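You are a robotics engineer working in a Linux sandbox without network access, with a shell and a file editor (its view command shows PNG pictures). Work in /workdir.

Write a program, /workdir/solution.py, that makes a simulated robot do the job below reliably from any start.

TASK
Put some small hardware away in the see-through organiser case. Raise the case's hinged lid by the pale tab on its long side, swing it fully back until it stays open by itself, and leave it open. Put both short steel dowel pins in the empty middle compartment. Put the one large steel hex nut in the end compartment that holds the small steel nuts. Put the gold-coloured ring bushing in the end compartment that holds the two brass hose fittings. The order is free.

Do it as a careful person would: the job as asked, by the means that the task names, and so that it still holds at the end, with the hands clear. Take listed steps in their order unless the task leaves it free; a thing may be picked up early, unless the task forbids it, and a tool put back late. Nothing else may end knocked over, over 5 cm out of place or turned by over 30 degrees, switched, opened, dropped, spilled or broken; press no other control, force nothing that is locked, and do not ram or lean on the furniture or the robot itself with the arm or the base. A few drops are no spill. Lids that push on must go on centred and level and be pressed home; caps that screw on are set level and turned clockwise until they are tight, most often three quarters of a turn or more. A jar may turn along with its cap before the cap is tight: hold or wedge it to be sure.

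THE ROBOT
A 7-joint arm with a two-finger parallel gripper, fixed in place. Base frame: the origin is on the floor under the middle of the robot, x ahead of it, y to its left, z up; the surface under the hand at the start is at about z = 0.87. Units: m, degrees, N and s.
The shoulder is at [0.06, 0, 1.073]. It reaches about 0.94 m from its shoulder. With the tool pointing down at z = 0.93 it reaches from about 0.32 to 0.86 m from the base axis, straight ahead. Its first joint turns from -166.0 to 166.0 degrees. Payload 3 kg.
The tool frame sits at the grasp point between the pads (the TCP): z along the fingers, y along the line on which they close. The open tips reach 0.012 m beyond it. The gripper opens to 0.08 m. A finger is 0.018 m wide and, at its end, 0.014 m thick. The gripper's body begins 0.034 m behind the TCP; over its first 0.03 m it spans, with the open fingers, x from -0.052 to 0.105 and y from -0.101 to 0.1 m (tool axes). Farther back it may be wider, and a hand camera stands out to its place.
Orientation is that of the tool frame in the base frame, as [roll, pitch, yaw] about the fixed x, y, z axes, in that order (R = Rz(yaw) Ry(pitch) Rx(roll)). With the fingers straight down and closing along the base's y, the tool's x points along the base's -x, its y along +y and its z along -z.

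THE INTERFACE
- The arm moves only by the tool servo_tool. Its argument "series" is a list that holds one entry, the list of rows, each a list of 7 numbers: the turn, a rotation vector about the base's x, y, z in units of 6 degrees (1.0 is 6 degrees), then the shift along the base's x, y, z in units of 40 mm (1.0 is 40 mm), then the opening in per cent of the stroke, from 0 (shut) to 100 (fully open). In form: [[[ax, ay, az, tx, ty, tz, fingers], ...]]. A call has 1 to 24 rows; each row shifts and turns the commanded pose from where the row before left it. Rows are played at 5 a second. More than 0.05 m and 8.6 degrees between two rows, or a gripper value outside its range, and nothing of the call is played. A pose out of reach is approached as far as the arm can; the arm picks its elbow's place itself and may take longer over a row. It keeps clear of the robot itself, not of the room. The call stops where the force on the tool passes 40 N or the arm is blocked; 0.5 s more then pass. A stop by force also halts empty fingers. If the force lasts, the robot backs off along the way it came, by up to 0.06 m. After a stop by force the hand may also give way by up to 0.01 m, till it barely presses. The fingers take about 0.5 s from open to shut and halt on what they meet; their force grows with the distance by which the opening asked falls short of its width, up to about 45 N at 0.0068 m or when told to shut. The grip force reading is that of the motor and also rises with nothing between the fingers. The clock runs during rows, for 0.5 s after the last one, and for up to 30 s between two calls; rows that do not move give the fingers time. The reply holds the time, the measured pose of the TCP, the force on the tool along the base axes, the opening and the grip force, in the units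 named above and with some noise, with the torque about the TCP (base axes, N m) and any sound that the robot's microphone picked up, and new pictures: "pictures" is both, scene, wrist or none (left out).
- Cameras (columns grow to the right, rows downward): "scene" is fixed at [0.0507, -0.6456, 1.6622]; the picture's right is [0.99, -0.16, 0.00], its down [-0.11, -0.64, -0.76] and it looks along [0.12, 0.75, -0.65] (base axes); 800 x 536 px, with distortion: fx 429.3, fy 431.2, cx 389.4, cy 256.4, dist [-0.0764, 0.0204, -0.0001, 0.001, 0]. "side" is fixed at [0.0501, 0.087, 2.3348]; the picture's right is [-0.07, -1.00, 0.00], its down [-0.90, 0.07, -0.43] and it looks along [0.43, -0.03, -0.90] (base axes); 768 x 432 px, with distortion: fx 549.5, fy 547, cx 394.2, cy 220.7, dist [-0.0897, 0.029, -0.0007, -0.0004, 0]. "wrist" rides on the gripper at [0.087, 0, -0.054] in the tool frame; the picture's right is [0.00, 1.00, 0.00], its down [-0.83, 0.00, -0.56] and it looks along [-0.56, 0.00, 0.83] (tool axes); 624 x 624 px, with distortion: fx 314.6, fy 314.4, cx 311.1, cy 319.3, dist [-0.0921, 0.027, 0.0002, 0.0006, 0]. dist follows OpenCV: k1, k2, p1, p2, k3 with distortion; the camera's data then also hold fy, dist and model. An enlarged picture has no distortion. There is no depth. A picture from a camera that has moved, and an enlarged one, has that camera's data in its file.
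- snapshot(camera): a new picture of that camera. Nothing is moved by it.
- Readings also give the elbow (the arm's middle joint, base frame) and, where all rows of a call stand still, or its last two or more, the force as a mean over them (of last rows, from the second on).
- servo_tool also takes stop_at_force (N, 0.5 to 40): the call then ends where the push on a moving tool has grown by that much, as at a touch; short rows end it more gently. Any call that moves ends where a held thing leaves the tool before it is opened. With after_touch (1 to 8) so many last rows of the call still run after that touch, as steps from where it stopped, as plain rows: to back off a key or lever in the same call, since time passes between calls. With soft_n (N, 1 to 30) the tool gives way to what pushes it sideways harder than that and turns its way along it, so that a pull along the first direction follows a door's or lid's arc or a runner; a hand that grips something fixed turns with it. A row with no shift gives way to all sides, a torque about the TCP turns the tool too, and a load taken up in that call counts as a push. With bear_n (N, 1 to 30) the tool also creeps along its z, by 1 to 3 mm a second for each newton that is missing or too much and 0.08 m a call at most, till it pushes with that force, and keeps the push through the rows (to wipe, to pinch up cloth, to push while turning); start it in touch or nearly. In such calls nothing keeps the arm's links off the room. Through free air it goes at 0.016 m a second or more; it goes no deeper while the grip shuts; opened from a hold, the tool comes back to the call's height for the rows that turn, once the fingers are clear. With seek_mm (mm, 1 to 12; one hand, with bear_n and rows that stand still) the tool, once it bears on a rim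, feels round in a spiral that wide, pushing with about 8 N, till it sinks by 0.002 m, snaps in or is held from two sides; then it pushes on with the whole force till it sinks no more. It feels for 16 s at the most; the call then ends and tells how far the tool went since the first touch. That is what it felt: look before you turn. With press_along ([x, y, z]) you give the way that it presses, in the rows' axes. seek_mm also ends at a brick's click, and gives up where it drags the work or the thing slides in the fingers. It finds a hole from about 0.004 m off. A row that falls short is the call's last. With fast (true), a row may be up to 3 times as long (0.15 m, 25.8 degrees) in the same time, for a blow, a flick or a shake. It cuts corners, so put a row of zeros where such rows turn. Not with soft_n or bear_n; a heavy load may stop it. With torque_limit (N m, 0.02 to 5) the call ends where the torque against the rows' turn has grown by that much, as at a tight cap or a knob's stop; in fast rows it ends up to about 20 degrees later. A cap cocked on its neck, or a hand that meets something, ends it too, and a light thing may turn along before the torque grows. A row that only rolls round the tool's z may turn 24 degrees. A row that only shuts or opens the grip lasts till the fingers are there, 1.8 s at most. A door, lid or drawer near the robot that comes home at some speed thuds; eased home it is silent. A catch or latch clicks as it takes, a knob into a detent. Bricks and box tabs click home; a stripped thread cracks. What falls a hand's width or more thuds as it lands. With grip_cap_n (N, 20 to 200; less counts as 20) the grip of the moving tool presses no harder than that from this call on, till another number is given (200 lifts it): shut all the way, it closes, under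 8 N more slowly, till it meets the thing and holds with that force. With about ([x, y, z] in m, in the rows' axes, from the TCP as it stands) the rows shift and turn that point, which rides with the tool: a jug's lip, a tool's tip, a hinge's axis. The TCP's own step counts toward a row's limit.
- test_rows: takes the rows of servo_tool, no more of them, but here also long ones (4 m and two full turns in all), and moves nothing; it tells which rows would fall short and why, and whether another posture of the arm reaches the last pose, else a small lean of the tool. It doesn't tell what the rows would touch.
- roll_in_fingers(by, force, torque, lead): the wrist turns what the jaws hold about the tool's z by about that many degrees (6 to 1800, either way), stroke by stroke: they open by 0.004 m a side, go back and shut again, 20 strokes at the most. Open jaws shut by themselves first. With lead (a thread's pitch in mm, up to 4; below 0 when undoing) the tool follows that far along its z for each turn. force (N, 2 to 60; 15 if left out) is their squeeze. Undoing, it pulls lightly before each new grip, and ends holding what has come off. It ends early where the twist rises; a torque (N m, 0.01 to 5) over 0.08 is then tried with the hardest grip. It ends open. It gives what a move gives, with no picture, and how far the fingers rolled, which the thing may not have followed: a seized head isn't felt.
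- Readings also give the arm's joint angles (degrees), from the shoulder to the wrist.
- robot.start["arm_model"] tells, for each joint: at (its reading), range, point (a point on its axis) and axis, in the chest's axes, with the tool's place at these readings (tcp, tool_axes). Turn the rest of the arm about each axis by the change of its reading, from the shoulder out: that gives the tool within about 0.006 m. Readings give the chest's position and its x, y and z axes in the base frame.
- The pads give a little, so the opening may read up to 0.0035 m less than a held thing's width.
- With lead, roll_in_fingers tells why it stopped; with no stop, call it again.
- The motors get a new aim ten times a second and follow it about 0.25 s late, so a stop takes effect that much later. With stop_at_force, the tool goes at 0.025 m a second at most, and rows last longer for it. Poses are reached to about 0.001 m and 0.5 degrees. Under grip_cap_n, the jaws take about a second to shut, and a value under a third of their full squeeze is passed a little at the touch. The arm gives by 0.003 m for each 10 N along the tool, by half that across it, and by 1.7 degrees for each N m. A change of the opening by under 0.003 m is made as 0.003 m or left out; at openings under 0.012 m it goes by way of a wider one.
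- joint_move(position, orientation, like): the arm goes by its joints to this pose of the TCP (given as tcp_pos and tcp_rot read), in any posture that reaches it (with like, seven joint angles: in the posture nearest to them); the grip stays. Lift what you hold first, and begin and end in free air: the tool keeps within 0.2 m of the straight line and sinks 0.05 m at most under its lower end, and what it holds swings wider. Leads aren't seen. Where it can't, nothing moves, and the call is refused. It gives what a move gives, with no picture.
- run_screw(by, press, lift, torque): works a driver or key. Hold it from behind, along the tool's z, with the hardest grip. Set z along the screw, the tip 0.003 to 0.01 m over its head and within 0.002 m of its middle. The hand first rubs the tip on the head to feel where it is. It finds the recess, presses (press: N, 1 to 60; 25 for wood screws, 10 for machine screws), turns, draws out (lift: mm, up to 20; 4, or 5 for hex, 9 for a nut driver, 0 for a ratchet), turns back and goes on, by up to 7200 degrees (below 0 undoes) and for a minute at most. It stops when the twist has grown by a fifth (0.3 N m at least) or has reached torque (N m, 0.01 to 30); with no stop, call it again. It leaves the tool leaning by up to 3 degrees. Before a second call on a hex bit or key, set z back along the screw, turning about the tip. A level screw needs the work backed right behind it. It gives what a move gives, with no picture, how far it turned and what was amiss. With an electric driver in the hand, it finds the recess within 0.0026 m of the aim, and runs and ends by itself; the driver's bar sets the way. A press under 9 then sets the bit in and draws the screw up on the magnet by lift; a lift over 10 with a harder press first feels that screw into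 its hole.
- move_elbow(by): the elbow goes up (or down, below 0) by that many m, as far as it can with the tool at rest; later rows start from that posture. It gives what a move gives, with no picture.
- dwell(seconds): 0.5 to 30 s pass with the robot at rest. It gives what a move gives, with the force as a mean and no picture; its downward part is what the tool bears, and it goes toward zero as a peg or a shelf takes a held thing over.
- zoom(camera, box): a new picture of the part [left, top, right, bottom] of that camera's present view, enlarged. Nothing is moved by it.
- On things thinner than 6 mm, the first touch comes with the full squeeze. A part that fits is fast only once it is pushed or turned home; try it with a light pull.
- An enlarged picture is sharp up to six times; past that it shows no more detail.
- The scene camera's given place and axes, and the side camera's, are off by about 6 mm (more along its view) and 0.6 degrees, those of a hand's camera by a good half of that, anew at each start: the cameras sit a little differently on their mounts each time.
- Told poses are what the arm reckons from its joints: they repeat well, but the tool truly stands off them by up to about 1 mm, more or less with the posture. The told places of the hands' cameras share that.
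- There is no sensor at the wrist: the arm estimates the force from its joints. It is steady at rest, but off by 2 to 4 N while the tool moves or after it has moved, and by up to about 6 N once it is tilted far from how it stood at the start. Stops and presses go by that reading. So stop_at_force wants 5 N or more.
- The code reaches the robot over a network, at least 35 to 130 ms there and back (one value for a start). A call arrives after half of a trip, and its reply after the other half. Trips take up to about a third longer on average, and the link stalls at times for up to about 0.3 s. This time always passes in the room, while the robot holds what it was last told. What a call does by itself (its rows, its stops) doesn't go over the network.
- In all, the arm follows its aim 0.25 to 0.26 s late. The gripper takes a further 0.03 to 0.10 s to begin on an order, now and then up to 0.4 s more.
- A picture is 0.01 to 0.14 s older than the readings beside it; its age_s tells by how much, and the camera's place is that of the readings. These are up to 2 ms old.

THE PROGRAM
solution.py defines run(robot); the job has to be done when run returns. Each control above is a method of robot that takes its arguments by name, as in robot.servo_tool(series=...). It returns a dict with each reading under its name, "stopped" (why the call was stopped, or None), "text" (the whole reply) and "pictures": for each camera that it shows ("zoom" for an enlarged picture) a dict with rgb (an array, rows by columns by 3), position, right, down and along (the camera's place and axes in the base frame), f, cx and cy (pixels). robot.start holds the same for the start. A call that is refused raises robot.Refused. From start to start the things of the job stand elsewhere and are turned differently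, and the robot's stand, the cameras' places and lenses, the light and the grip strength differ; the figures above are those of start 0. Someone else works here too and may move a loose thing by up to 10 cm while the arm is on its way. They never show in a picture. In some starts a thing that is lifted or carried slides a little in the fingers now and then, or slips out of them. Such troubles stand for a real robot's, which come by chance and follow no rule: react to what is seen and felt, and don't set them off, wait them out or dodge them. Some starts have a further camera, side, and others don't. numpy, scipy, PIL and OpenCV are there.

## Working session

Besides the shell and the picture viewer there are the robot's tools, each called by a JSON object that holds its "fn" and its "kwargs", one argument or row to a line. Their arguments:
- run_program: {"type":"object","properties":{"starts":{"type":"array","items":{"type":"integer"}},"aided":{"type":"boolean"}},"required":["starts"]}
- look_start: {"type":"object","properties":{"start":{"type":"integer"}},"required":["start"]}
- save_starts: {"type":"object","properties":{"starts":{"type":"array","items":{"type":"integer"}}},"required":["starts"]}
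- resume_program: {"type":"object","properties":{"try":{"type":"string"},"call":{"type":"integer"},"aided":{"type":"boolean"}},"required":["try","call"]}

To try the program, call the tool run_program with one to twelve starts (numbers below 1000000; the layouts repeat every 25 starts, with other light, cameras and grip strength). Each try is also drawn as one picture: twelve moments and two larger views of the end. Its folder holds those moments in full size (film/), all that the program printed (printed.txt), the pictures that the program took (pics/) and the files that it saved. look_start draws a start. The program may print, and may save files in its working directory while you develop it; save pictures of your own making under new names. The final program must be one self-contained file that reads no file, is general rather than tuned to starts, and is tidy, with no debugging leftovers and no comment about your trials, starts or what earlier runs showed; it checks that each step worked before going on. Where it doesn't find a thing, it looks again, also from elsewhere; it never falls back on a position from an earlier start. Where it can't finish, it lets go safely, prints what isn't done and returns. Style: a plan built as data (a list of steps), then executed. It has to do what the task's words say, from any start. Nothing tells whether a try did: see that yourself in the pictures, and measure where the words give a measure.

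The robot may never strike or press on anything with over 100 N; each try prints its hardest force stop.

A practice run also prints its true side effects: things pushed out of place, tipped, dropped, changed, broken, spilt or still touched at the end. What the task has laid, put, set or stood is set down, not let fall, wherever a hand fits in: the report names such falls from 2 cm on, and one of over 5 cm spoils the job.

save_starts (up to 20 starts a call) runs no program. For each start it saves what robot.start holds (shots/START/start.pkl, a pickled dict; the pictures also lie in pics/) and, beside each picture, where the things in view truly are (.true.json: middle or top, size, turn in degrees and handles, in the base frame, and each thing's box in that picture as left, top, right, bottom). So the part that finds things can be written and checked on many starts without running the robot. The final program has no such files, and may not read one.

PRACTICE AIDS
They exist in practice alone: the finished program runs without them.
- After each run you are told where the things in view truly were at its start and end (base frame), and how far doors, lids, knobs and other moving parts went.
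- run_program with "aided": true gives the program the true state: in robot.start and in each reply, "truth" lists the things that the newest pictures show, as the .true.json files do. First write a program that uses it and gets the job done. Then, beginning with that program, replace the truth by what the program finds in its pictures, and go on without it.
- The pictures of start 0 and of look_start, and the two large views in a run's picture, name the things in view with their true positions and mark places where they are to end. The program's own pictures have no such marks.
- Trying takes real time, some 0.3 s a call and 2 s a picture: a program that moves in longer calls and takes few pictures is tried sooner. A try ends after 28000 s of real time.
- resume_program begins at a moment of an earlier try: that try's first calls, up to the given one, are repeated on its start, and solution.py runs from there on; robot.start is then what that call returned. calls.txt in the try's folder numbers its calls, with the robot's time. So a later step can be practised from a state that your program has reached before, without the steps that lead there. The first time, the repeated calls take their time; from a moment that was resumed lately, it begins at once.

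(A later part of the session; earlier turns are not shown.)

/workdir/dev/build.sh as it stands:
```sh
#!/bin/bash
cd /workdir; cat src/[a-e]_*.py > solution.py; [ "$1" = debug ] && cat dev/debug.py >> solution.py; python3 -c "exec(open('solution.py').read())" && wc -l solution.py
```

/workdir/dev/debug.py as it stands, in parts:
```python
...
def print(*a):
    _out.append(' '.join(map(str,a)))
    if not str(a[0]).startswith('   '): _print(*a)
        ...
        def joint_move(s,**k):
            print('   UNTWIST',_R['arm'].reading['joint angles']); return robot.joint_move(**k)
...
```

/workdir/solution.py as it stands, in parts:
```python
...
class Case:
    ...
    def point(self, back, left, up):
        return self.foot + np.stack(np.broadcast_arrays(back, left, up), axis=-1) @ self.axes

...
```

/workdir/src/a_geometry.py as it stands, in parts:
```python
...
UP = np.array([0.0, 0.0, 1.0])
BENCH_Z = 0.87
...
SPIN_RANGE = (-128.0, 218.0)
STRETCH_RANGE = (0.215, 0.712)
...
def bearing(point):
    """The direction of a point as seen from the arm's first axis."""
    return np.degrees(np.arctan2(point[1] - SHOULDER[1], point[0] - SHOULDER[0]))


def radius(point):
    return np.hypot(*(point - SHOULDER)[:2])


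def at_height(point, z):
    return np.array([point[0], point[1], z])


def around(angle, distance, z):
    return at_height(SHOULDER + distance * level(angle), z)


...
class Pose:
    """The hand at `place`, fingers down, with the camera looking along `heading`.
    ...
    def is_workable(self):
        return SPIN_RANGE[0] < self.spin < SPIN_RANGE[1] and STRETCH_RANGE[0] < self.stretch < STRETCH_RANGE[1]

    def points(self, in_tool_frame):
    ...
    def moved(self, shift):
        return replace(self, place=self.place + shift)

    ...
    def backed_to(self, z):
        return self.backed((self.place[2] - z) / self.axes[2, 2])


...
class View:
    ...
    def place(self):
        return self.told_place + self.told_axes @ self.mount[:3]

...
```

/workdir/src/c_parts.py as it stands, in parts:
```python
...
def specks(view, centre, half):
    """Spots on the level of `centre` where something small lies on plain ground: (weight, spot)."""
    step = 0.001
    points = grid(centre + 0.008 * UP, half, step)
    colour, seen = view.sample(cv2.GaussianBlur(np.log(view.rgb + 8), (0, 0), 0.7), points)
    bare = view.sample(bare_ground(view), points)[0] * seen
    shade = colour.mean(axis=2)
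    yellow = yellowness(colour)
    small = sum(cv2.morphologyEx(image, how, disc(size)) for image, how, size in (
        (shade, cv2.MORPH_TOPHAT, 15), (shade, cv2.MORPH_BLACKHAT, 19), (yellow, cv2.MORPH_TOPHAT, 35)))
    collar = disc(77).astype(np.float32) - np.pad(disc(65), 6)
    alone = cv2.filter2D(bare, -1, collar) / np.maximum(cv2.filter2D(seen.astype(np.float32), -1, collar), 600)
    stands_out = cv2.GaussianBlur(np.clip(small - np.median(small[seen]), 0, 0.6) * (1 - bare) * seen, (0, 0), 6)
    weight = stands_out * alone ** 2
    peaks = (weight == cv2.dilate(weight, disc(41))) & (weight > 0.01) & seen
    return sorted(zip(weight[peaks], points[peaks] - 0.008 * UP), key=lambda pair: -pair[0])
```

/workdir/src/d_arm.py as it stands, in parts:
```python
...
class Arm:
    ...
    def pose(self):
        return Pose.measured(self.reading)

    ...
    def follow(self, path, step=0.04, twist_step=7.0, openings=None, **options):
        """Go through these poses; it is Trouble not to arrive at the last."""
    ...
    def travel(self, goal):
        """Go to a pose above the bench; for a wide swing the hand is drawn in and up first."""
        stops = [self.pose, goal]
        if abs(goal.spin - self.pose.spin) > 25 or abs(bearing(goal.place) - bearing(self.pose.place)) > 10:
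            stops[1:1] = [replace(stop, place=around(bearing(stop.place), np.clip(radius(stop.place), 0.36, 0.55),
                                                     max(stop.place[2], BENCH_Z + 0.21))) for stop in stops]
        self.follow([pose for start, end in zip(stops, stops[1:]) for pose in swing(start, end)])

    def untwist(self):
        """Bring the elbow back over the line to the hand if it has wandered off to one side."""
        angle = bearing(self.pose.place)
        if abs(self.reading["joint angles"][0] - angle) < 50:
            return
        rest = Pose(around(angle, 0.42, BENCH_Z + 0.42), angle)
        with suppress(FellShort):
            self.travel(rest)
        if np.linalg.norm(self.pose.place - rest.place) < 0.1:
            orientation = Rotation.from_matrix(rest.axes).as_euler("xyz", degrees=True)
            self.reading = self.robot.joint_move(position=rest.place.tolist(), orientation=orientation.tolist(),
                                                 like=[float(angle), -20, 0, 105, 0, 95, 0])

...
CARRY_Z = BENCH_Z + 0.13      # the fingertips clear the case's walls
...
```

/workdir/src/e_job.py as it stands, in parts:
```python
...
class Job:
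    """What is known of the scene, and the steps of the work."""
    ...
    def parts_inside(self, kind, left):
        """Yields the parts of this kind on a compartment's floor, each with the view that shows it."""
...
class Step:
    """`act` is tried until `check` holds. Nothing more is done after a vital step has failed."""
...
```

```bash
cd /workdir; cat src/e_job.py
```

```text
# ---------------------------------------------------------------- the job

OPEN_LID = 125.0              # beyond this angle the lid has fallen back and stays

# From where the bench is searched: distance, height, lean, and bearings counted from the case's.
STATIONS = [(0.46, 0.41, 0, (35, 68, 0, -35)), (0.54, 0.29, -10, (25, 50, 70, -25)),
            (0.33, 0.29, 10, (60, 20, -20, -55))]

# The swing of the lid: its angle, the fingers' slant toward the hinge, the hand's sideways
# lean, the opening, and how far the grasp point lies beyond the tab's edge.
LID_SWING = np.array([
    (0, 65, 45, 0.080, 0.001), (4, 65, 45, 0.080, 0.001), (10, 63, 45, 0.080, 0.001),
    (20, 58, 45, 0.070, 0.001), (35, 48, 40, 0.050, 0.002), (50, 38, 30, 0.035, 0.003),
    (65, 28, 20, 0.025, 0.004), (80, 22, 10, 0.020, 0.005), (90, 22, 5, 0.020, 0.005),
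    (95, 24, 5, 0.022, 0.005), (100, 27, 5, 0.025, 0.005), (105, 31, 5, 0.028, 0.005)])


def under_tab(case, side, angle):
    """The pose and opening that put the lower finger under the tab at this angle of the lid."""
    slant, lean, opening, beyond = (np.interp(angle, LID_SWING[:, 0], column) for column in LID_SWING.T[1:])
    edge = replace(case, lid=angle).on_lid(TAB_REACH, 0.0, -0.003)
    square = Pose(edge, case.yaw - 90 * side, 0.0, -side * slant)
    return replace(square.moved(square.axes @ [0, side * opening / 2, beyond]), lean=lean), opening


def viewpoints(spot, case):
    """Poses that look down on a spot of the bench from close by, those that see past the case first."""
    angle, distance = bearing(spot), radius(spot)
    poses = []
    for aside, up in ((0, 0.2), (50, 0.17), (-50, 0.17)):
        pose = Pose(around(angle, np.clip(distance - 0.02, 0.33, 0.72), BENCH_Z + up), angle + aside,
                    -np.clip((distance - 0.62) * 100, 0, 20))
        while case.clearance(pose.points(np.vstack([HAND_BODY, finger_points(STROKE)]))) < 0.03:
            pose = pose.moved(0.02 * UP)
        poses.append(pose)
    return sorted(poses, key=lambda pose: case.hides(pose.points(CAMERA), spot))


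class Job:
    """What is known of the scene, and the steps of the work."""

    def __init__(self, robot):
        self.arm = Arm(robot)
        self.case = None
        self.compartments = {}    # name: how far to the left of the case's middle it lies
        self.sightings = []       # parts glimpsed on the bench
        self.doubted = []         # places where a last look missed the thing it expected
        self.tried = []           # poses of the grasps tried so far
        self.released = []        # parts that left the hand over the case
        self.inside = []          # parts seen in the compartment that was checked last
        self.held = None          # the part in the hand as it lay, and the pose that took it

    def doubt(self, name, place):
        """Stop when a last look misses a thing, unless a fresh search has shown it still there."""
        if all(np.linalg.norm(place - other) > 0.005 for other in self.doubted):
            self.doubted.append(place)
            raise Trouble(f"the {name} is no longer where it was")

    # ------------------------------------------------------------ the case and its lid

    def find_case(self):
        """Find the shut case, then measure it, and the camera's mount, from several sides."""
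        arm, best = self.arm, (0.0, None)
        for distance, angle in product((0.46, 0.36), (0, 35, -35, 70, -70)):
            view = arm.look(Pose(around(angle, distance, BENCH_Z + 0.41), angle))
            best = max(best, search_case(view), key=lambda found: found[0])
            if best[0] > 0.7:
                break
        share, case = best
        if share < 0.45:
            raise Trouble("the case is not to be seen")
        views = [arm.look(Pose(case.point(back, left, up), case.yaw + heading, lean))
                 for back, left, up, heading, lean in (
                     (-0.04, -0.04, 0.35, 90, 0), (-0.04, 0, 0.33, 0, 0),
                     (-0.04, 0.04, 0.35, -90, 0), (-0.14, -0.05, 0.30, -90, 35))]
        case = fit_case(views, case, [0.02, 0.02, 0.001, 3, 0, 0.003, 0.4])
        if min(rim_share(view, case) for view in views) < 0.5 or tab_contrast(views[1], case) < 0.1:
            arm.mount[:] = 0
            raise Trouble("the pictures of the case do not agree")
        self.case = case

    def knows_case(self):
        return self.case is not None

    def lid_is_open(self):
        """Look at the lid, and at where the case stands: it is light and may have been shifted."""
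        self.arm.untwist()
        for back, up, lean in ((-0.06, 0.36, -18), (-0.02, 0.33, -25), (-0.12, 0.42, -12)):
            view = self.arm.look(Pose(self.case.point(back, 0, up), self.case.yaw, lean))
            found = follow_case(view, self.case)
            if found:
                shifted_by = np.linalg.norm(found.point(-0.1, 0.1, 0) - self.case.point(-0.1, 0.1, 0))
                self.case = found if shifted_by > 0.004 else replace(self.case, lid=found.lid)
                return found.lid > OPEN_LID
        raise Trouble("the case's lid is not made out")

    def confirm_case(self):
        if rim_share(self.arm.look(), self.case) < 0.8:
            self.doubt("case", self.case.foot)

    def open_lid(self):
        """Hook a finger under the tab and swing the lid past upright, where it sinks back."""
        arm, case = self.arm, self.case
        back = case.axes[0]
        for side in (1, -1):
            hook = under_tab(case, side, 0)[0]
            way_in = [replace(hook, place=hook.place + 0.15 * UP, roll=0.0),
                      hook.moved(0.04 * UP - 0.035 * back), hook.moved(-0.007 * UP - 0.035 * back)]
            if arm.reaches(way_in + [under_tab(case, side, angle)[0] for angle in range(0, 106, 15)]):
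                break
        else:
            raise Trouble("the tab is out of reach")
        arm.grip(STROKE)
        arm.travel(way_in[0])
        self.confirm_case()
        try:
            arm.follow(swing(way_in[0], way_in[1]) + way_in[2:], step=0.02, stop_at_force=15)
            self.confirm_case()
            arm.follow([hook.moved(-0.007 * UP)], step=0.006)
            poses, openings = zip(*(under_tab(case, side, angle) for angle in np.r_[0:5, 6:106:2.75]))
            arm.follow(poses, step=0.02, twist_step=5.0, openings=openings)
            arm.robot.dwell(seconds=1.5)
        finally:
            here = arm.pose.backed(0.025)
            arm.follow([here, here.moved(0.02 * UP - 0.08 * back)], step=0.02)
        arm.grip(STROKE)

    def read_compartments(self):
        """Tell the end compartments apart by the brass fittings in one of them."""
        for back, up in ((-0.05, 0.30), (0.0, 0.34)):
            view = self.arm.look(Pose(self.case.point(back, 0, up), self.case.yaw, 5))
            (least, nuts), (most, fittings) = sorted(
                (brass_seen(view, self.case, left), left) for left in (-COMPARTMENT_PITCH, COMPARTMENT_PITCH))
            if most > 0.005 + 2 * least:
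                self.compartments = {"nuts": nuts, "middle": 0.0, "fittings": fittings}
                return
        raise Trouble("the brass fittings are not made out")

    def knows_compartments(self):
        return bool(self.compartments)

    # ------------------------------------------------------------ finding parts

    def glimpse(self, view, centre, half, kind, count):
        """Enlarge the likeliest specks of a view, note the parts, and stop at one of this kind."""
        spots = [spot for _, spot in specks(view, centre, half)
                 if 0.2 < radius(spot) < 0.98
                 and not self.case.covers(spot) and not self.case.hides(view.place, spot)
                 and all(np.linalg.norm(spot - part.foot) > 0.025 for part in self.sightings)]
        for spot in spots[:count]:
            guesses = self.arm.enlarge(view, spot).guesses()
            if guesses and guesses[0].match > FAIR_MATCH:
                self.sightings.append(guesses[0])
                if guesses[0].kind is kind and guesses[0].match > GOOD_MATCH:
                    return

    def recognise(self, view, spot, kind, least):
        """The part of this kind that lies at a spot of the present view, or None."""
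        guesses = self.arm.enlarge(view, spot).guesses()
        return guesses[0] if guesses and guesses[0].kind is kind and guesses[0].match > least else None

    def examine(self, sighting):
        """Look at a sighting from close by, and from other sides while the match is in doubt."""
        for pose in viewpoints(sighting.foot, self.case):
            view = self.arm.look(pose)
            part = self.recognise(view, sighting.foot, sighting.kind, FAIR_MATCH)
            if not part or part.match > GOOD_MATCH:
                break
        return part, view

    def parts_outside(self, kind, target):
        """Yields the parts of this kind that are still to be put away, each with a close view."""
        arm, yaw = self.arm, self.case.yaw
        stations = [Pose(around(yaw + aside, distance, BENCH_Z + up), yaw + aside, lean)
                    for distance, up, lean, asides in STATIONS for aside in asides]
        for index, station in enumerate([None] + stations):
            if station:
                arm.untwist()
                self.glimpse(arm.look(station), around(bearing(station.place), 0.56, BENCH_Z), 0.42, kind, 8)
            least = GOOD_MATCH if index < 2 else FAIR_MATCH
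            for _ in range(4):
                sighting = max((part for part in self.sightings if part.kind is kind and part.match > least),
                               key=lambda part: part.match, default=None)
                if not sighting:
                    break
                self.sightings.remove(sighting)
                part, view = self.examine(sighting)
                if part and not self.case.covers(part.foot):
                    yield part, view
                else:
                    self.glimpse(view, sighting.foot, 0.2, kind, 5)
        for left in self.compartments.values():
            if left != target:
                yield from self.parts_inside(kind, left)

    def parts_inside(self, kind, left):
        """Yields the parts of this kind on a compartment's floor, each with the view that shows it."""
        case, found = self.case, []
        floor = case.point(0, left, FLOOR_HEIGHT)

        def unclaimed(spot, room):
            back, aside, _ = case.local(spot)
            return (abs(back) < CASE_HALF[0] and abs(aside - left) < COMPARTMENT_PITCH / 2
                    and all(np.linalg.norm(spot - part.foot) > room for part in found))

        for back, up, lean in ((-0.02, 0.2, 0), (0.02, 0.24, 22), (-0.08, 0.22, -8)):
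            view = self.arm.look(Pose(case.point(back, left, up), case.yaw, lean))
            spots = [part.foot for part in self.released if part.kind is kind]
            spots += [spot for _, spot in specks(view, floor, 0.18) if unclaimed(spot, 0)][:5]
            for spot in spots:
                part = unclaimed(spot, 0.012) and self.recognise(view, spot, kind, GOOD_MATCH)
                if part and unclaimed(part.foot, 0.009):
                    found.append(part)
                    yield part, view

    def is_put_away(self, kind, compartment, count):
        """Whether the compartment is seen to hold this many parts of a kind."""
        if not self.held:
            self.arm.opening = STROKE
        if not self.lid_is_open():
            raise Lost("the lid is not open")
        if self.held or sum(part.kind is kind for part in self.released) < count:
            return False
        self.inside = [part for part, _ in islice(self.parts_inside(kind, self.compartments[compartment]), count)]
        return len(self.inside) == count

    # ------------------------------------------------------------ moving parts

    def was_tried(self, grasp):
        return any(np.linalg.norm(grasp.pose.place - pose.place) < 0.015 and grasp.pose.angle_to(pose) < 25
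                   for pose in self.tried)

    def choose(self, kind, target):
        """A part that is still to be put away, and a grasp that the arm can make on it."""
        for part, view in self.parts_outside(kind, target):
            for grasp in sorted(rank_grasps(part, view, self.case)[:40], key=self.was_tried):
                if self.arm.reaches([grasp.pose.backed_to(CARRY_Z), grasp.pose]):
                    return part, grasp
        raise Lost(f"no {kind.name} is to be seen where the hand can get at it")

    def confirm_part(self, part):
        """The part as it lies now, seen from just over it unless the case is in the way."""
        view = self.arm.look()
        if not self.case.hides(view.place, part.foot):
            now = self.recognise(view, part.foot, part.kind, FAIR_MATCH)
            if now and now.lies_like(part):
                return now
            self.doubt(part.kind.name, part.foot)
        return part

    def pick(self, part, grasp):
        """Take a part and lift it."""
        arm, sighting = self.arm, replace(part, match=1.0)
        self.sightings.append(sighting)
        self.tried.append(grasp.pose)
        arm.opening = grasp.opening
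        arm.travel(grasp.pose.backed_to(CARRY_Z))
        arm.follow([grasp.pose.backed(0.05)], step=0.01, stop_at_force=10)
        now = self.confirm_part(part)
        pose = grasp.pose.moved(now.foot - part.foot)
        arm.follow([pose.backed(0.04)])
        if arm.ease_down(pose) and arm.pose.place[2] > pose.place[2] + 0.002:
            raise Trouble(f"the hand met something over the {part.kind.name}")
        arm.grip(0)
        if abs(arm.gap - grasp.width) > 0.004:
            arm.grip(grasp.opening)
            raise Trouble(f"the fingers did not close squarely on the {part.kind.name}")
        self.sightings.remove(sighting)
        self.held = now, arm.pose
        self.carry([arm.pose.moved(0.01 * UP), arm.pose.backed_to(CARRY_Z)])

    def carry(self, path):
        try:
            self.arm.follow(path, step=0.03)
        finally:
            self.mind_grip()

    def mind_grip(self):
        """If the held part has slipped out, note where to look for it."""
        self.arm.grip(0)
        if self.arm.gap < 0.004:
            part, self.held = replace(self.held[0], foot=at_height(self.arm.pose.place, BENCH_Z)), None
            self.sightings.append(replace(part, match=1.0))
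            if self.case.covers(part.foot, 0.06):
                self.released.append(replace(part, foot=part.foot + FLOOR_HEIGHT * UP))
            raise Trouble(f"the {part.kind.name} slipped out of the fingers")

    def berth(self, left):
        """The pose over a compartment from which the hand fits down into it, clear of what lies there."""
        poses = [Pose(at_height(self.case.point(0, left + 0.021 * side, 0), CARRY_Z), self.case.yaw - 90 * side, 8)
                 for side in (1, -1)]

        def room(pose):
            return min([0.035] + [np.linalg.norm((pose.place - part.foot)[:2]) for part in self.inside])

        for pose in sorted(poses, key=lambda pose: (-room(pose), abs(pose.spin - self.arm.pose.spin))):
            if self.arm.reaches([pose, pose.moved(-0.115 * UP)]):
                return pose
        raise Trouble("the compartment is out of reach")

    def bring(self, berth, left):
        """Carry the held part round the front of the case, so that it passes over no other compartment."""
        here, case = self.arm.pose, self.case
        back, aside, _ = case.local(here.place)
        lane = -CASE_HALF[0] - 0.05
        stops = [here]
        if back > lane and abs(aside - left) > 0.08:
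            corner = at_height(case.point(lane, np.clip(aside, -0.23, 0.23), 0), CARRY_Z)
            stops.append(Pose(corner, bearing(corner) + here.spin, berth.lean))
        if back < lane or abs(aside - left) > 0.08:
            front = berth.place + lane * case.axes[0]
            stops.append(replace(berth, place=front, heading=bearing(front) + berth.spin))
        stops.append(berth)
        self.carry([pose for start, end in zip(stops, stops[1:]) for pose in swing(start, end)])

    def set_down(self, ground):
        """Lower the held part from where the hand is to the ground, let go and rise again."""
        arm, above = self.arm, self.arm.pose
        part, taken = self.held
        in_hand = np.vstack([(part.corners() - taken.place) @ taken.axes, finger_points(0)])
        landing = replace(above, place=at_height(above.place, ground - np.min(in_hand @ above.axes[2])))
        arm.ease_down(landing.moved(0.0015 * UP))
        self.mind_grip()
        if arm.pose.place[2] - landing.place[2] > 0.016:
            raise Trouble(f"the hand did not get down with the {part.kind.name}")
        arm.grip(arm.gap + 0.016)
        self.held = None
        self.released.append(replace(part, foot=at_height(above.place, ground)))
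        arm.follow([above], step=0.02)

    def put_away(self, kind, compartment, count):
        """Put one more part of a kind into its compartment."""
        left = self.compartments[compartment]
        if not self.held:
            self.pick(*self.choose(kind, left))
        self.bring(self.berth(left), left)
        self.set_down(self.case.foot[2] + FLOOR_HEIGHT)

    def withdraw(self):
        """Bring the hand up out of whatever it is in."""
        here = self.arm.pose
        if here.place[2] < CARRY_Z - 0.005:
            upright = abs(here.lean) < 9 and abs(here.roll) < 9
            self.arm.follow([here.moved((CARRY_Z - here.place[2]) * UP) if upright else here.backed_to(CARRY_Z)],
                            step=0.02)

    def empty_hand(self):
        """Lay a part that is still held back where it came from."""
        if self.held:
            part, taken = self.held
            self.arm.travel(taken.backed_to(CARRY_Z))
            self.carry([taken.moved(0.03 * UP)])
            self.set_down(part.foot[2])
            self.withdraw()


# ---------------------------------------------------------------- the plan

@dataclass(frozen=True)
class Step:
    """`act` is tried until `check` holds. Nothing more is done after a vital step has failed."""
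    name: str
    act: Callable
    check: Callable
    arguments: tuple = ()
    attempts: int = 8
    vital: bool = False


PLAN = [
    Step("find the case", Job.find_case, Job.knows_case, attempts=3, vital=True),
    Step("open the lid", Job.open_lid, Job.lid_is_open, attempts=4, vital=True),
    Step("tell the end compartments apart", Job.read_compartments, Job.knows_compartments, attempts=2, vital=True),
    Step("put the bushing with the hose fittings", Job.put_away, Job.is_put_away, (BUSHING, "fittings", 1)),
    Step("put the large nut with the small nuts", Job.put_away, Job.is_put_away, (NUT, "nuts", 1)),
    Step("put a pin in the middle compartment", Job.put_away, Job.is_put_away, (PIN, "middle", 1)),
    Step("put the other pin in the middle compartment", Job.put_away, Job.is_put_away, (PIN, "middle", 2)),
    Step("leave the lid open", Job.open_lid, Job.lid_is_open, attempts=2),
]


def achieve(job, step, troubles):
    """Work at one step; returns whether its check holds in the end."""
    for attempts_left in range(step.attempts, -1, -1):
        try:
            if step.check(job, *step.arguments):
                return True
            if attempts_left:
                step.act(job, *step.arguments)
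        except troubles as trouble:
            print(f"{step.name}: {trouble}")
            with suppress(*troubles):
                job.withdraw()
            if isinstance(trouble, Lost):
                break
    with suppress(*troubles):
        job.empty_hand()
    return False


def run(robot):
    job, undone = Job(robot), []
    for index, step in enumerate(PLAN):
        if not achieve(job, step, (Trouble, robot.Refused)):
            undone += PLAN[index:] if step.vital else [step]
            if step.vital:
                break
    print("Not done: " + "; ".join(step.name for step in undone) if undone else "All is put away.")
```

```bash
cd /workdir; cp -r src /tmp/src_backup_ctx4; python3 - <<'EOF'
import re
def sub(path, old, new):
    s=open(path).read()
    assert s.count(old)==1,(path,old)
    open(path,'w').write(s.replace(old,new))
sub('src/a_geometry.py','''        return SPIN_RANGE[0] < self.spin < SPIN_RANGE[1] and STRETCH_RANGE[0] < self.stretch < STRETCH_RANGE[1]
''','''        return (SPIN_RANGE[0] < self.spin < SPIN_RANGE[1]
                and STRETCH_RANGE[0] < self.stretch < STRETCH_RANGE[1])
''')
sub('src/c_parts.py','''    alone = cv2.filter2D(bare, -1, collar) / np.maximum(cv2.filter2D(seen.astype(np.float32), -1, collar), 600)
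    stands_out = cv2.GaussianBlur(np.clip(small - np.median(small[seen]), 0, 0.6) * (1 - bare) * seen, (0, 0), 6)
    weight = stands_out * alone ** 2
''','''    in_view = np.maximum(cv2.filter2D(seen.astype(np.float32), -1, collar), 600)
    alone = cv2.filter2D(bare, -1, collar) / in_view
    stands_out = np.clip(small - np.median(small[seen]), 0, 0.6) * (1 - bare) * seen
    weight = cv2.GaussianBlur(stands_out, (0, 0), 6) * alone ** 2
''')
sub('src/d_arm.py','''        stops = [self.pose, goal]
        if abs(goal.spin - self.pose.spin) > 25 or abs(bearing(goal.place) - bearing(self.pose.place)) > 10:
            stops[1:1] = [replace(stop, place=around(bearing(stop.place), np.clip(radius(stop.place), 0.36, 0.55),
                                                     max(stop.place[2], BENCH_Z + 0.21))) for stop in stops]
''','''        def drawn_in(place):
            return around(bearing(place), np.clip(radius(place), 0.36, 0.55), max(place[2], BENCH_Z + 0.21))

        stops = [self.pose, goal]
        if abs(goal.spin - self.pose.spin) > 25 or abs(bearing(goal.place) - bearing(self.pose.place)) > 10:
            stops[1:1] = [replace(stop, place=drawn_in(stop.place)) for stop in stops]
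''')
sub('src/d_arm.py','''            orientation = Rotation.from_matrix(rest.axes).as_euler("xyz", degrees=True)
            self.reading = self.robot.joint_move(position=rest.place.tolist(), orientation=orientation.tolist(),
''','''            orientation = Rotation.from_matrix(rest.axes).as_euler("xyz", degrees=True).tolist()
            self.reading = self.robot.joint_move(position=rest.place.tolist(), orientation=orientation,
''')
sub('src/e_job.py','''        self.inside = [part for part, _ in islice(self.parts_inside(kind, self.compartments[compartment]), count)]
''','''        found = self.parts_inside(kind, self.compartments[compartment])
        self.inside = [part for part, _ in islice(found, count)]
''')
sub('src/e_job.py','''        poses = [Pose(at_height(self.case.point(0, left + 0.021 * side, 0), CARRY_Z), self.case.yaw - 90 * side, 8)
                 for side in (1, -1)]
''','''        case = self.case
        poses = [Pose(at_height(case.point(0, left + 0.021 * side, 0), CARRY_Z), case.yaw - 90 * side, 8)
                 for side in (1, -1)]
''')
sub('src/e_job.py','''            self.arm.follow([here.moved((CARRY_Z - here.place[2]) * UP) if upright else here.backed_to(CARRY_Z)],
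                            step=0.02)
''','''            out = here.moved((CARRY_Z - here.place[2]) * UP) if upright else here.backed_to(CARRY_Z)
            self.arm.follow([out], step=0.02)
''')
sub('src/e_job.py','''    Step("tell the end compartments apart", Job.read_compartments, Job.knows_compartments, attempts=2, vital=True),
''','''    Step("tell the end compartments apart", Job.read_compartments, Job.knows_compartments,
         attempts=2, vital=True),
''')
EOF
dev/build.sh; awk 'length>110{print FILENAME": "FNR": "length}' solution.py
python3 - <<'EOF'
import ast,collections,re
src=open('/workdir/solution.py').read()
t=ast.parse(src)
defs=set()
for n in ast.walk(t):
    if isinstance(n,(ast.FunctionDef,ast.ClassDef)): defs.add(n.name)
    if isinstance(n,ast.Name) and isinstance(n.ctx,ast.Store): defs.add(n.id)
    if isinstance(n,ast.Attribute) and isinstance(n.ctx,ast.Store): defs.add(n.attr)
    if isinstance(n,(ast.Import,ast.ImportFrom)):
        for a in n.names: defs.add(a.asname or a.name)
loads=set()
for n in ast.walk(t):
    if isinstance(n,ast.Name) and isinstance(n.ctx,ast.Load): loads.add(n.id)
    if isinstance(n,ast.Attribute) and isinstance(n.ctx,ast.Load): loads.add(n.attr)
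print(sorted(defs-loads))
# per function unused locals / args
for f in ast.walk(t):
    if isinstance(f,ast.FunctionDef):
        st={n.id for n in ast.walk(f) if isinstance(n,ast.Name) and isinstance(n.ctx,ast.Store)}|{a.arg for a in f.args.args}
        ld={n.id for n in ast.walk(f) if isinstance(n,ast.Name) and isinstance(n.ctx,ast.Load)}
        u=st-ld-{'_','self'}
        if u: print(f.name,u)
EOF
```

```text
1250 solution.py
['_', '__init__']
put_away {'count'}
```

{"fn": "run_program", "kwargs": {
  "starts": [201,303,405,507,608,711,813,914],
  "aided": false
}}

```text
start 201: the program ran to its end; ended at 337 s after 169 calls; force stops 0; side effects: none; picture: runs/020_start201/film.png
truly, at the start (base frame, m): fitting organiser box lid middle [0.5, 0.345, 0.967], turned to -0.0 degrees (shut 0.0, open 150.0); dowel pin middle [0.069, 0.82, 0.876], turned 166.0 degrees; fitting organiser box middle compartment top [0.502, 0.347, 0.873], turned -45.0 degrees; dowel pin middle [0.098, 0.875, 0.876], turned -22.0 degrees; hex nut middle [0.158, 0.488, 0.875], turned -5.0 degrees; fitting organiser box left compartment top [0.419, 0.429, 0.873], turned -45.0 degrees; bronze bushing middle [0.235, 0.401, 0.882], turned -91.0 degrees; fitting organiser box right compartment top [0.584, 0.264, 0.873], turned -45.0 degrees
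truly, at the end (base frame, m): fitting organiser box lid middle [0.65, 0.495, 1.037], turned to 142.9 degrees (shut 0.0, open 150.0); dowel pin middle [0.524, 0.326, 0.879], turned 135.0 degrees; fitting organiser box middle compartment top [0.502, 0.347, 0.873], turned -45.0 degrees; dowel pin middle [0.485, 0.363, 0.879], turned 45.0 degrees; hex nut middle [0.436, 0.414, 0.878], turned -45.0 degrees; fitting organiser box left compartment top [0.42, 0.43, 0.873], turned -45.0 degrees; bronze bushing middle [0.601, 0.251, 0.885], turned -177.0 degrees; fitting organiser box right compartment top [0.584, 0.265, 0.873], turned -45.0 degrees; fitting organiser box middle [0.502, 0.347, 0.917], turned -45.0 degrees; hose fitting middle [0.493, 0.223, 0.891], turned -38.0 degrees; hose fitting middle [0.518, 0.199, 0.891], turned -44.0 degrees; hex nut middle [0.363, 0.352, 0.876], turned -48.0 degrees; hex nut middle [0.343, 0.37, 0.876], turned -40.0 degrees; hex nut middle [0.323, 0.391, 0.876], turned -37.0 degrees; steel parallel middle [0.615, 0.689, 1.268], turned -44.0 degrees; quick-change holder middle [0.856, 0.459, 1.293], turned -46.0 degrees
truly, parts that move: fitting organiser box lid turns from 0 (shut) to 150 (open) degrees: -0 at the start, -0 to 142.9 on the way, 142.9 at the end
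All is put away.

start 303: the program ran to its end; ended at 352 s after 176 calls; force stops 0; side effects: none; picture: runs/020_start303/film.png
truly, at the start (base frame, m): fitting organiser box lid middle [0.239, -0.465, 0.967], turned to -0.0 degrees (shut 0.0, open 150.0); dowel pin middle [0.422, -0.039, 0.876], turned 61.0 degrees; fitting organiser box middle compartment top [0.24, -0.467, 0.873], turned -135.0 degrees; dowel pin middle [0.897, -0.074, 0.876], turned 178.0 degrees; hex nut middle [0.488, -0.148, 0.875], turned -117.0 degrees; fitting organiser box left compartment top [0.323, -0.384, 0.873], turned -135.0 degrees; bronze bushing middle [0.494, 0.003, 0.882], turned 40.0 degrees; fitting organiser box right compartment top [0.158, -0.549, 0.873], turned -135.0 degrees
truly, at the end (base frame, m): fitting organiser box lid middle [0.39, -0.617, 1.038], turned to 142.6 degrees (shut 0.0, open 150.0); dowel pin middle [0.224, -0.49, 0.879], turned 45.0 degrees; fitting organiser box middle compartment top [0.243, -0.469, 0.873], turned -135.0 degrees; dowel pin middle [0.258, -0.454, 0.879], turned -135.0 degrees; hex nut middle [0.34, -0.373, 0.878], turned 165.0 degrees; fitting organiser box left compartment top [0.326, -0.387, 0.873], turned -135.0 degrees; bronze bushing middle [0.175, -0.538, 0.885], turned -106.0 degrees; fitting organiser box right compartment top [0.16, -0.55, 0.873], turned -135.0 degrees; fitting organiser box middle [0.243, -0.469, 0.917], turned -135.0 degrees; hose fitting middle [0.119, -0.459, 0.891], turned -129.0 degrees; hose fitting middle [0.095, -0.483, 0.891], turned -134.0 degrees; hex nut middle [0.249, -0.33, 0.876], turned -138.0 degrees; hex nut middle [0.268, -0.31, 0.876], turned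 -131.0 degrees; hex nut middle [0.289, -0.29, 0.876], turned -128.0 degrees; steel parallel middle [0.583, -0.58, 1.268], turned -134.0 degrees; quick-change holder middle [0.353, -0.82, 1.293], turned -136.0 degrees
truly, parts that move: fitting organiser box lid turns from 0 (shut) to 150 (open) degrees: -0 at the start, -0 to 142.6 on the way, 142.6 at the end
All is put away.

start 405: the program ran to its end; ended at 334 s after 170 calls; force stops 0; side effects: none; picture: runs/020_start405/film.png
truly, at the start (base frame, m): fitting organiser box lid middle [0.465, 0.38, 0.967], turned to -0.0 degrees (shut 0.0, open 150.0); dowel pin middle [0.24, 0.611, 0.876], turned 119.0 degrees; fitting organiser box middle compartment top [0.467, 0.382, 0.873], turned -45.0 degrees; dowel pin middle [0.317, 0.806, 0.876], turned 48.0 degrees; hex nut middle [0.009, 0.566, 0.875], turned -178.0 degrees; fitting organiser box left compartment top [0.384, 0.464, 0.873], turned -45.0 degrees; bronze bushing middle [0.216, 0.372, 0.882], turned 142.0 degrees; fitting organiser box right compartment top [0.549, 0.299, 0.873], turned -45.0 degrees
truly, at the end (base frame, m): fitting organiser box lid middle [0.614, 0.53, 1.037], turned to 143.0 degrees (shut 0.0, open 150.0); dowel pin middle [0.457, 0.391, 0.879], turned -138.0 degrees; fitting organiser box middle compartment top [0.467, 0.382, 0.873], turned -45.0 degrees; dowel pin middle [0.483, 0.366, 0.879], turned -45.0 degrees; hex nut middle [0.4, 0.449, 0.878], turned 135.0 degrees; fitting organiser box left compartment top [0.384, 0.465, 0.873], turned -45.0 degrees; bronze bushing middle [0.532, 0.317, 0.885], turned 59.0 degrees; fitting organiser box right compartment top [0.549,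 0.3, 0.873], turned -45.0 degrees; fitting organiser box middle [0.467, 0.382, 0.917], turned -45.0 degrees; hose fitting middle [0.458, 0.258, 0.891], turned -38.0 degrees; hose fitting middle [0.482, 0.234, 0.891], turned -44.0 degrees; hex nut middle [0.328, 0.387, 0.876], turned -48.0 degrees; hex nut middle [0.307, 0.405, 0.876], turned -40.0 degrees; hex nut middle [0.287, 0.426, 0.876], turned -37.0 degrees; steel parallel middle [0.58, 0.725, 1.268], turned -44.0 degrees; quick-change holder middle [0.82, 0.495, 1.293], turned -46.0 degrees
truly, parts that move: fitting organiser box lid turns from 0 (shut) to 150 (open) degrees: -0 at the start, -0 to 143.1 on the way, 143 at the end
All is put away.

start 507: the program ran to its end; ended at 326 s after 166 calls; force stops 0; side effects: none; picture: runs/020_start507/film.png
truly, at the start (base frame, m): fitting organiser box lid middle [0.43, 0.415, 0.967], turned to -0.0 degrees (shut 0.0, open 150.0); dowel pin middle [0.122, 0.738, 0.876], turned -115.0 degrees; dowel pin middle [0.084, 0.882, 0.876], turned -67.0 degrees; hex nut middle [0.127, 0.518, 0.875], turned 128.0 degrees; fitting organiser box left compartment top [0.349, 0.5, 0.873], turned -45.0 degrees; bronze bushing middle [0.011, 0.545, 0.882], turned -67.0 degrees; fitting organiser box right compartment top [0.514, 0.335, 0.873], turned -45.0 degrees
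truly, at the end (base frame, m): fitting organiser box lid middle [0.58, 0.566, 1.038], turned to 142.9 degrees (shut 0.0, open 150.0); dowel pin middle [0.413, 0.436, 0.879], turned 135.0 degrees; fitting organiser box middle compartment top [0.432, 0.418, 0.873], turned -45.0 degrees; dowel pin middle [0.449, 0.401, 0.879], turned 134.0 degrees; hex nut middle [0.366, 0.483, 0.878], turned 76.0 degrees; fitting organiser box left compartment top [0.349, 0.501, 0.873], turned -45.0 degrees; bronze bushing middle [0.499, 0.35, 0.885], turned 149.0 degrees; fitting organiser box right compartment top [0.514, 0.335, 0.873], turned -45.0 degrees; fitting organiser box middle [0.432, 0.418, 0.917], turned -45.0 degrees; hose fitting middle [0.423, 0.294, 0.891], turned -38.0 degrees; hose fitting middle [0.447, 0.27, 0.891], turned -44.0 degrees; hex nut middle [0.293, 0.423, 0.876], turned -48.0 degrees; hex nut middle [0.273, 0.441, 0.876], turned -41.0 degrees; hex nut middle [0.253, 0.462, 0.876], turned -38.0 degrees; steel parallel middle [0.544, 0.76, 1.268], turned -44.0 degrees; quick-change holder middle [0.785, 0.53, 1.293], turned -46.0 degrees
truly, parts that move: fitting organiser box lid turns from 0 (shut) to 150 (open) degrees: -0 at the start, -0 to 142.9 on the way, 142.9 at the end
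All is put away.

start 608: the program ran to its end; ended at 369 s after 177 calls; force stops 0; side effects: none; picture: runs/020_start608/film.png
truly, at the start (base frame, m): fitting organiser box lid middle [0.168, -0.536, 0.967], turned to -0.0 degrees (shut 0.0, open 150.0); dowel pin middle [0.536, -0.105, 0.876], turned 17.0 degrees; fitting organiser box middle compartment top [0.17, -0.537, 0.873], turned -135.0 degrees; dowel pin middle [0.8, -0.112, 0.876], turned -22.0 degrees; hex nut middle [0.562, -0.029, 0.875], turned -75.0 degrees; fitting organiser box left compartment top [0.252, -0.455, 0.873], turned -135.0 degrees; bronze bushing middle [0.52, -0.218, 0.882], turned 36.0 degrees; fitting organiser box right compartment top [0.087, -0.62, 0.873], turned -135.0 degrees; vee block middle [0.749, -0.428, 1.285], turned -135.0 degrees; vee block middle [0.796, -0.379, 1.285], turned -131.0 degrees
truly, at the end (base frame, m): fitting organiser box lid middle [0.318, -0.685, 1.037], turned to 143.0 degrees (shut 0.0, open 150.0); dowel pin middle [0.19, -0.517, 0.879], turned -135.0 degrees; fitting organiser box middle compartment top [0.17, -0.537, 0.873], turned -135.0 degrees; dowel pin middle [0.153, -0.554, 0.879], turned -135.0 degrees; hex nut middle [0.268, -0.438, 0.878], turned 165.0 degrees; fitting organiser box left compartment top [0.252, -0.455, 0.873], turned -135.0 degrees; bronze bushing middle [0.072, -0.634, 0.885], turned -1.0 degrees; fitting organiser box right compartment top [0.087, -0.62, 0.873], turned -135.0 degrees; fitting organiser box middle [0.17, -0.537, 0.917], turned -135.0 degrees; hose fitting middle [0.046, -0.529, 0.891], turned -128.0 degrees; hose fitting middle [0.022, -0.553, 0.891],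 turned -134.0 degrees; hex nut middle [0.175, -0.398, 0.876], turned -138.0 degrees; hex nut middle [0.193, -0.378, 0.876], turned -130.0 degrees; hex nut middle [0.214, -0.358, 0.876], turned -127.0 degrees; steel parallel middle [0.512, -0.65, 1.268], turned -134.0 degrees; quick-change holder middle [0.283, -0.891, 1.293], turned -136.0 degrees
truly, parts that move: fitting organiser box lid turns from 0 (shut) to 150 (open) degrees: -0 at the start, -0 to 143 on the way, 143 at the end
All is put away.

start 711: the program ran to its end; ended at 402 s after 197 calls; force stops 0; side effects: none; picture: runs/020_start711/film.png
truly, at the start (base frame, m): fitting organiser box lid middle [0.309, -0.465, 0.967], turned to -0.0 degrees (shut 0.0, open 150.0); dowel pin middle [0.625, -0.177, 0.876], turned 140.0 degrees; fitting organiser box middle compartment top [0.311, -0.467, 0.873], turned -135.0 degrees; dowel pin middle [0.925, -0.027, 0.876], turned -146.0 degrees; hex nut middle [0.709, -0.037, 0.875], turned 17.0 degrees; fitting organiser box left compartment top [0.394, -0.384, 0.873], turned -135.0 degrees; bronze bushing middle [0.482, -0.158, 0.882], turned -24.0 degrees; fitting organiser box right compartment top [0.229, -0.549, 0.873], turned -135.0 degrees
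truly, at the end (base frame, m): fitting organiser box lid middle [0.46, -0.615, 1.038], turned to 142.8 degrees (shut 0.0, open 150.0); dowel pin middle [0.295, -0.482, 0.879], turned 133.0 degrees; fitting organiser box middle compartment top [0.312, -0.467, 0.873], turned -135.0 degrees; dowel pin middle [0.339, -0.465, 0.879], turned -136.0 degrees; hex nut middle [0.376, -0.401, 0.878], turned -16.0 degrees; fitting organiser box left compartment top [0.395, -0.385, 0.873], turned -135.0 degrees; bronze bushing middle [0.243, -0.532, 0.885], turned -107.0 degrees; fitting organiser box right compartment top [0.229, -0.55, 0.873], turned -135.0 degrees; fitting organiser box middle [0.312, -0.467, 0.917], turned -135.0 degrees; hose fitting middle [0.188, -0.458, 0.891], turned -128.0 degrees; hose fitting middle [0.164, -0.483, 0.891], turned -134.0 degrees; hex nut middle [0.317, -0.328, 0.876], turned -138.0 degrees; hex nut middle [0.335, -0.308, 0.876], turned -131.0 degrees; hex nut middle [0.356, -0.288, 0.876], turned -128.0 degrees; steel parallel middle [0.654, -0.58, 1.268], turned -134.0 degrees; quick-change holder middle [0.424, -0.82, 1.293], turned -136.0 degrees
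truly, parts that move: fitting organiser box lid turns from 0 (shut) to 150 (open) degrees: -0 at the start, -0 to 142.8 on the way, 142.8 at the end
All is put away.

start 813: the program ran to its end; ended at 333 s after 171 calls; force stops 0; side effects: none; picture: runs/020_start813/film.png
truly, at the start (base frame, m): fitting organiser box lid middle [0.598, -0.11, 0.967], turned to -0.0 degrees (shut 0.0, open 150.0); dowel pin middle [0.441, 0.239, 0.876], turned 169.0 degrees; fitting organiser box middle compartment top [0.6, -0.11, 0.873], turned -90.0 degrees; dowel pin middle [0.655, 0.355, 0.876], turned 10.0 degrees; hex nut middle [0.641, 0.311, 0.875], turned -150.0 degrees; fitting organiser box left compartment top [0.6, 0.007, 0.873], turned -90.0 degrees; bronze bushing middle [0.496, 0.293, 0.882], turned 11.0 degrees; fitting organiser box right compartment top [0.6, -0.227, 0.873], turned -90.0 degrees
truly, at the end (base frame, m): fitting organiser box lid middle [0.811, -0.11, 1.038], turned to 142.6 degrees (shut 0.0, open 150.0); dowel pin middle [0.6, -0.087, 0.879], turned 90.0 degrees; fitting organiser box middle compartment top [0.602, -0.109, 0.873], turned -90.0 degrees; dowel pin middle [0.6, -0.137, 0.879], turned 90.0 degrees; hex nut middle [0.6, -0.015, 0.878], turned -150.0 degrees; fitting organiser box left compartment top [0.603, 0.007, 0.873], turned -90.0 degrees; bronze bushing middle [0.602, -0.203, 0.885], turned -75.0 degrees; fitting organiser box right compartment top [0.602, -0.226, 0.873], turned -90.0 degrees; fitting organiser box middle [0.602, -0.109, 0.917], turned -90.0 degrees; hose fitting middle [0.508, -0.191, 0.891], turned -84.0 degrees; hose fitting middle [0.508, -0.225, 0.891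], turned -89.0 degrees; hex nut middle [0.508, -0.007, 0.876], turned -93.0 degrees; hex nut middle [0.506, 0.02, 0.876], turned -86.0 degrees; hex nut middle [0.507, 0.049, 0.876], turned -83.0 degrees; steel parallel middle [0.922, 0.052, 1.268], turned -89.0 degrees; quick-change holder middle [0.93, -0.28, 1.293], turned -91.0 degrees
truly, parts that move: fitting organiser box lid turns from 0 (shut) to 150 (open) degrees: -0 at the start, -0 to 142.6 on the way, 142.6 at the end
All is put away.

start 914: the program ran to its end; ended at 346 s after 173 calls; force stops 0; side effects: none; picture: runs/020_start914/film.png
truly, at the start (base frame, m): fitting organiser box lid middle [0.415, -0.5, 0.967], turned to -0.0 degrees (shut 0.0, open 150.0); dowel pin middle [0.661, -0.241, 0.876], turned -119.0 degrees; fitting organiser box middle compartment top [0.417, -0.502, 0.873], turned -135.0 degrees; dowel pin middle [0.788, -0.241, 0.876], turned 10.0 degrees; hex nut middle [0.652, -0.17, 0.875], turned -16.0 degrees; fitting organiser box left compartment top [0.5, -0.42, 0.873], turned -135.0 degrees; bronze bushing middle [0.52, -0.308, 0.882], turned -112.0 degrees; fitting organiser box right compartment top [0.335, -0.585, 0.873], turned -135.0 degrees
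truly, at the end (base frame, m): fitting organiser box lid middle [0.565, -0.65, 1.037], turned to 142.9 degrees (shut 0.0, open 150.0); dowel pin middle [0.421, -0.501, 0.879], turned -40.0 degrees; fitting organiser box middle compartment top [0.418, -0.502, 0.873], turned -135.0 degrees; dowel pin middle [0.398, -0.521, 0.879], turned 45.0 degrees; hex nut middle [0.516, -0.405, 0.878], turned -73.0 degrees; fitting organiser box left compartment top [0.5, -0.42, 0.873], turned -135.0 degrees; bronze bushing middle [0.319, -0.6, 0.885], turned -118.0 degrees; fitting organiser box right compartment top [0.335, -0.584, 0.873], turned -135.0 degrees; fitting organiser box middle [0.418, -0.502, 0.917], turned -135.0 degrees; hose fitting middle [0.293, -0.493, 0.891], turned -128.0 degrees; hose fitting middle [0.27, -0.518, 0.891], turned -134.0 degrees; hex nut middle [0.423, -0.363, 0.876], turned -138.0 degrees; hex nut middle [0.441, -0.343, 0.876], turned -131.0 degrees; hex nut middle [0.462, -0.323, 0.876], turned -128.0 degrees; steel parallel middle [0.76, -0.615, 1.268], turned -134.0 degrees; quick-change holder middle [0.53, -0.856, 1.293], turned -136.0 degrees
truly, parts that move: fitting organiser box lid turns from 0 (shut) to 150 (open) degrees: -0 at the start, -0 to 142.9 on the way, 142.9 at the end
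All is put away.
```

View /workdir/runs/020_start711/film.png

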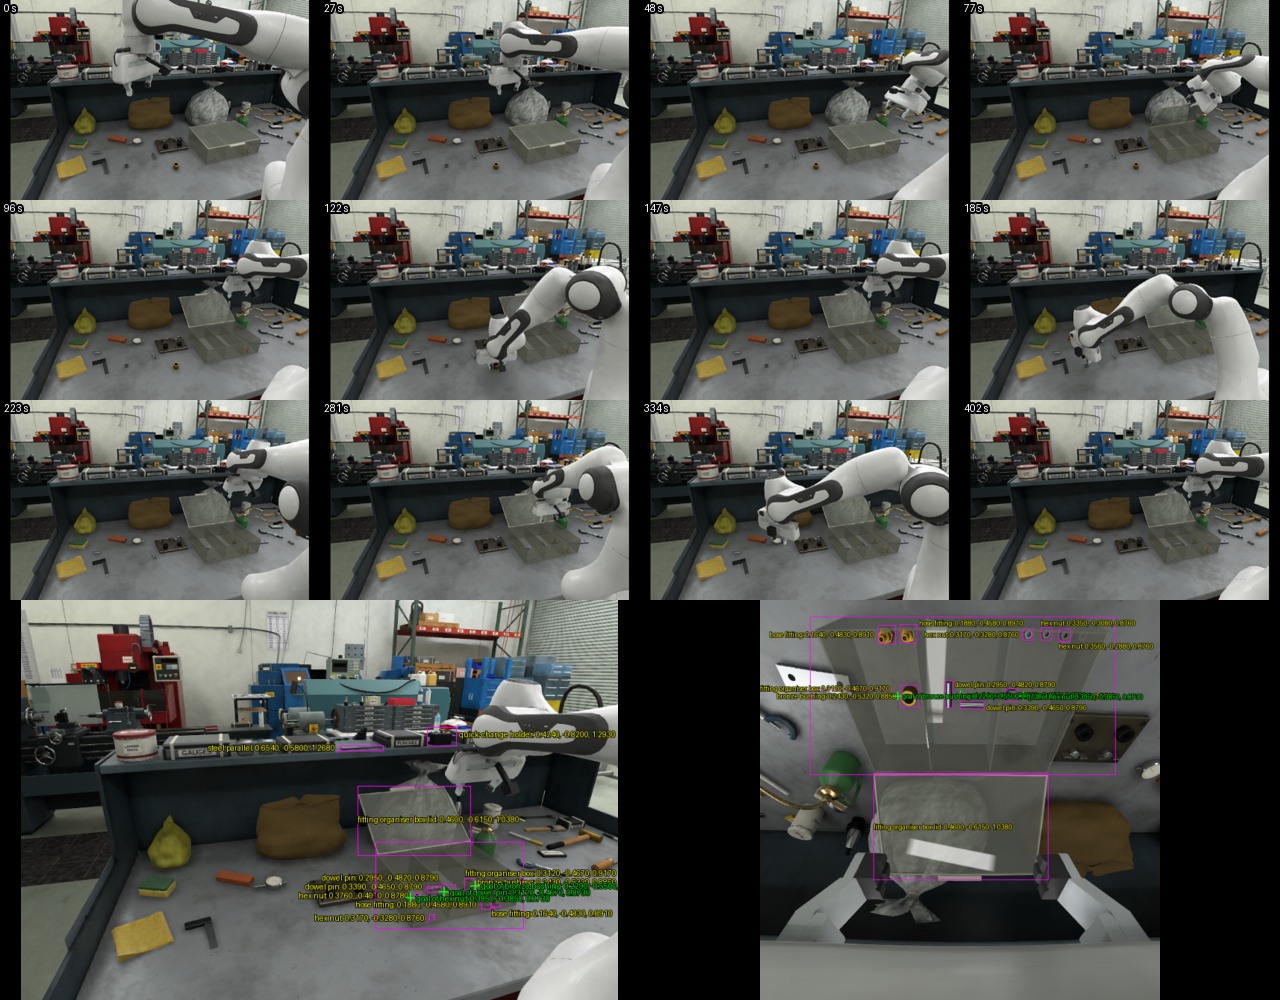

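```bash
cd /workdir; cat runs/020_start711/printed.txt; cut -c1-110 runs/020_start711/calls.txt | awk 'NR>60' | head -150 | cut -c1-60 | paste - - - | column -t -s$'\t' | head -60; diff <(cat src/[a-e]_*.py) solution.py && echo clean
```

```text
All is put away.
cleanbash: column: command not found
```

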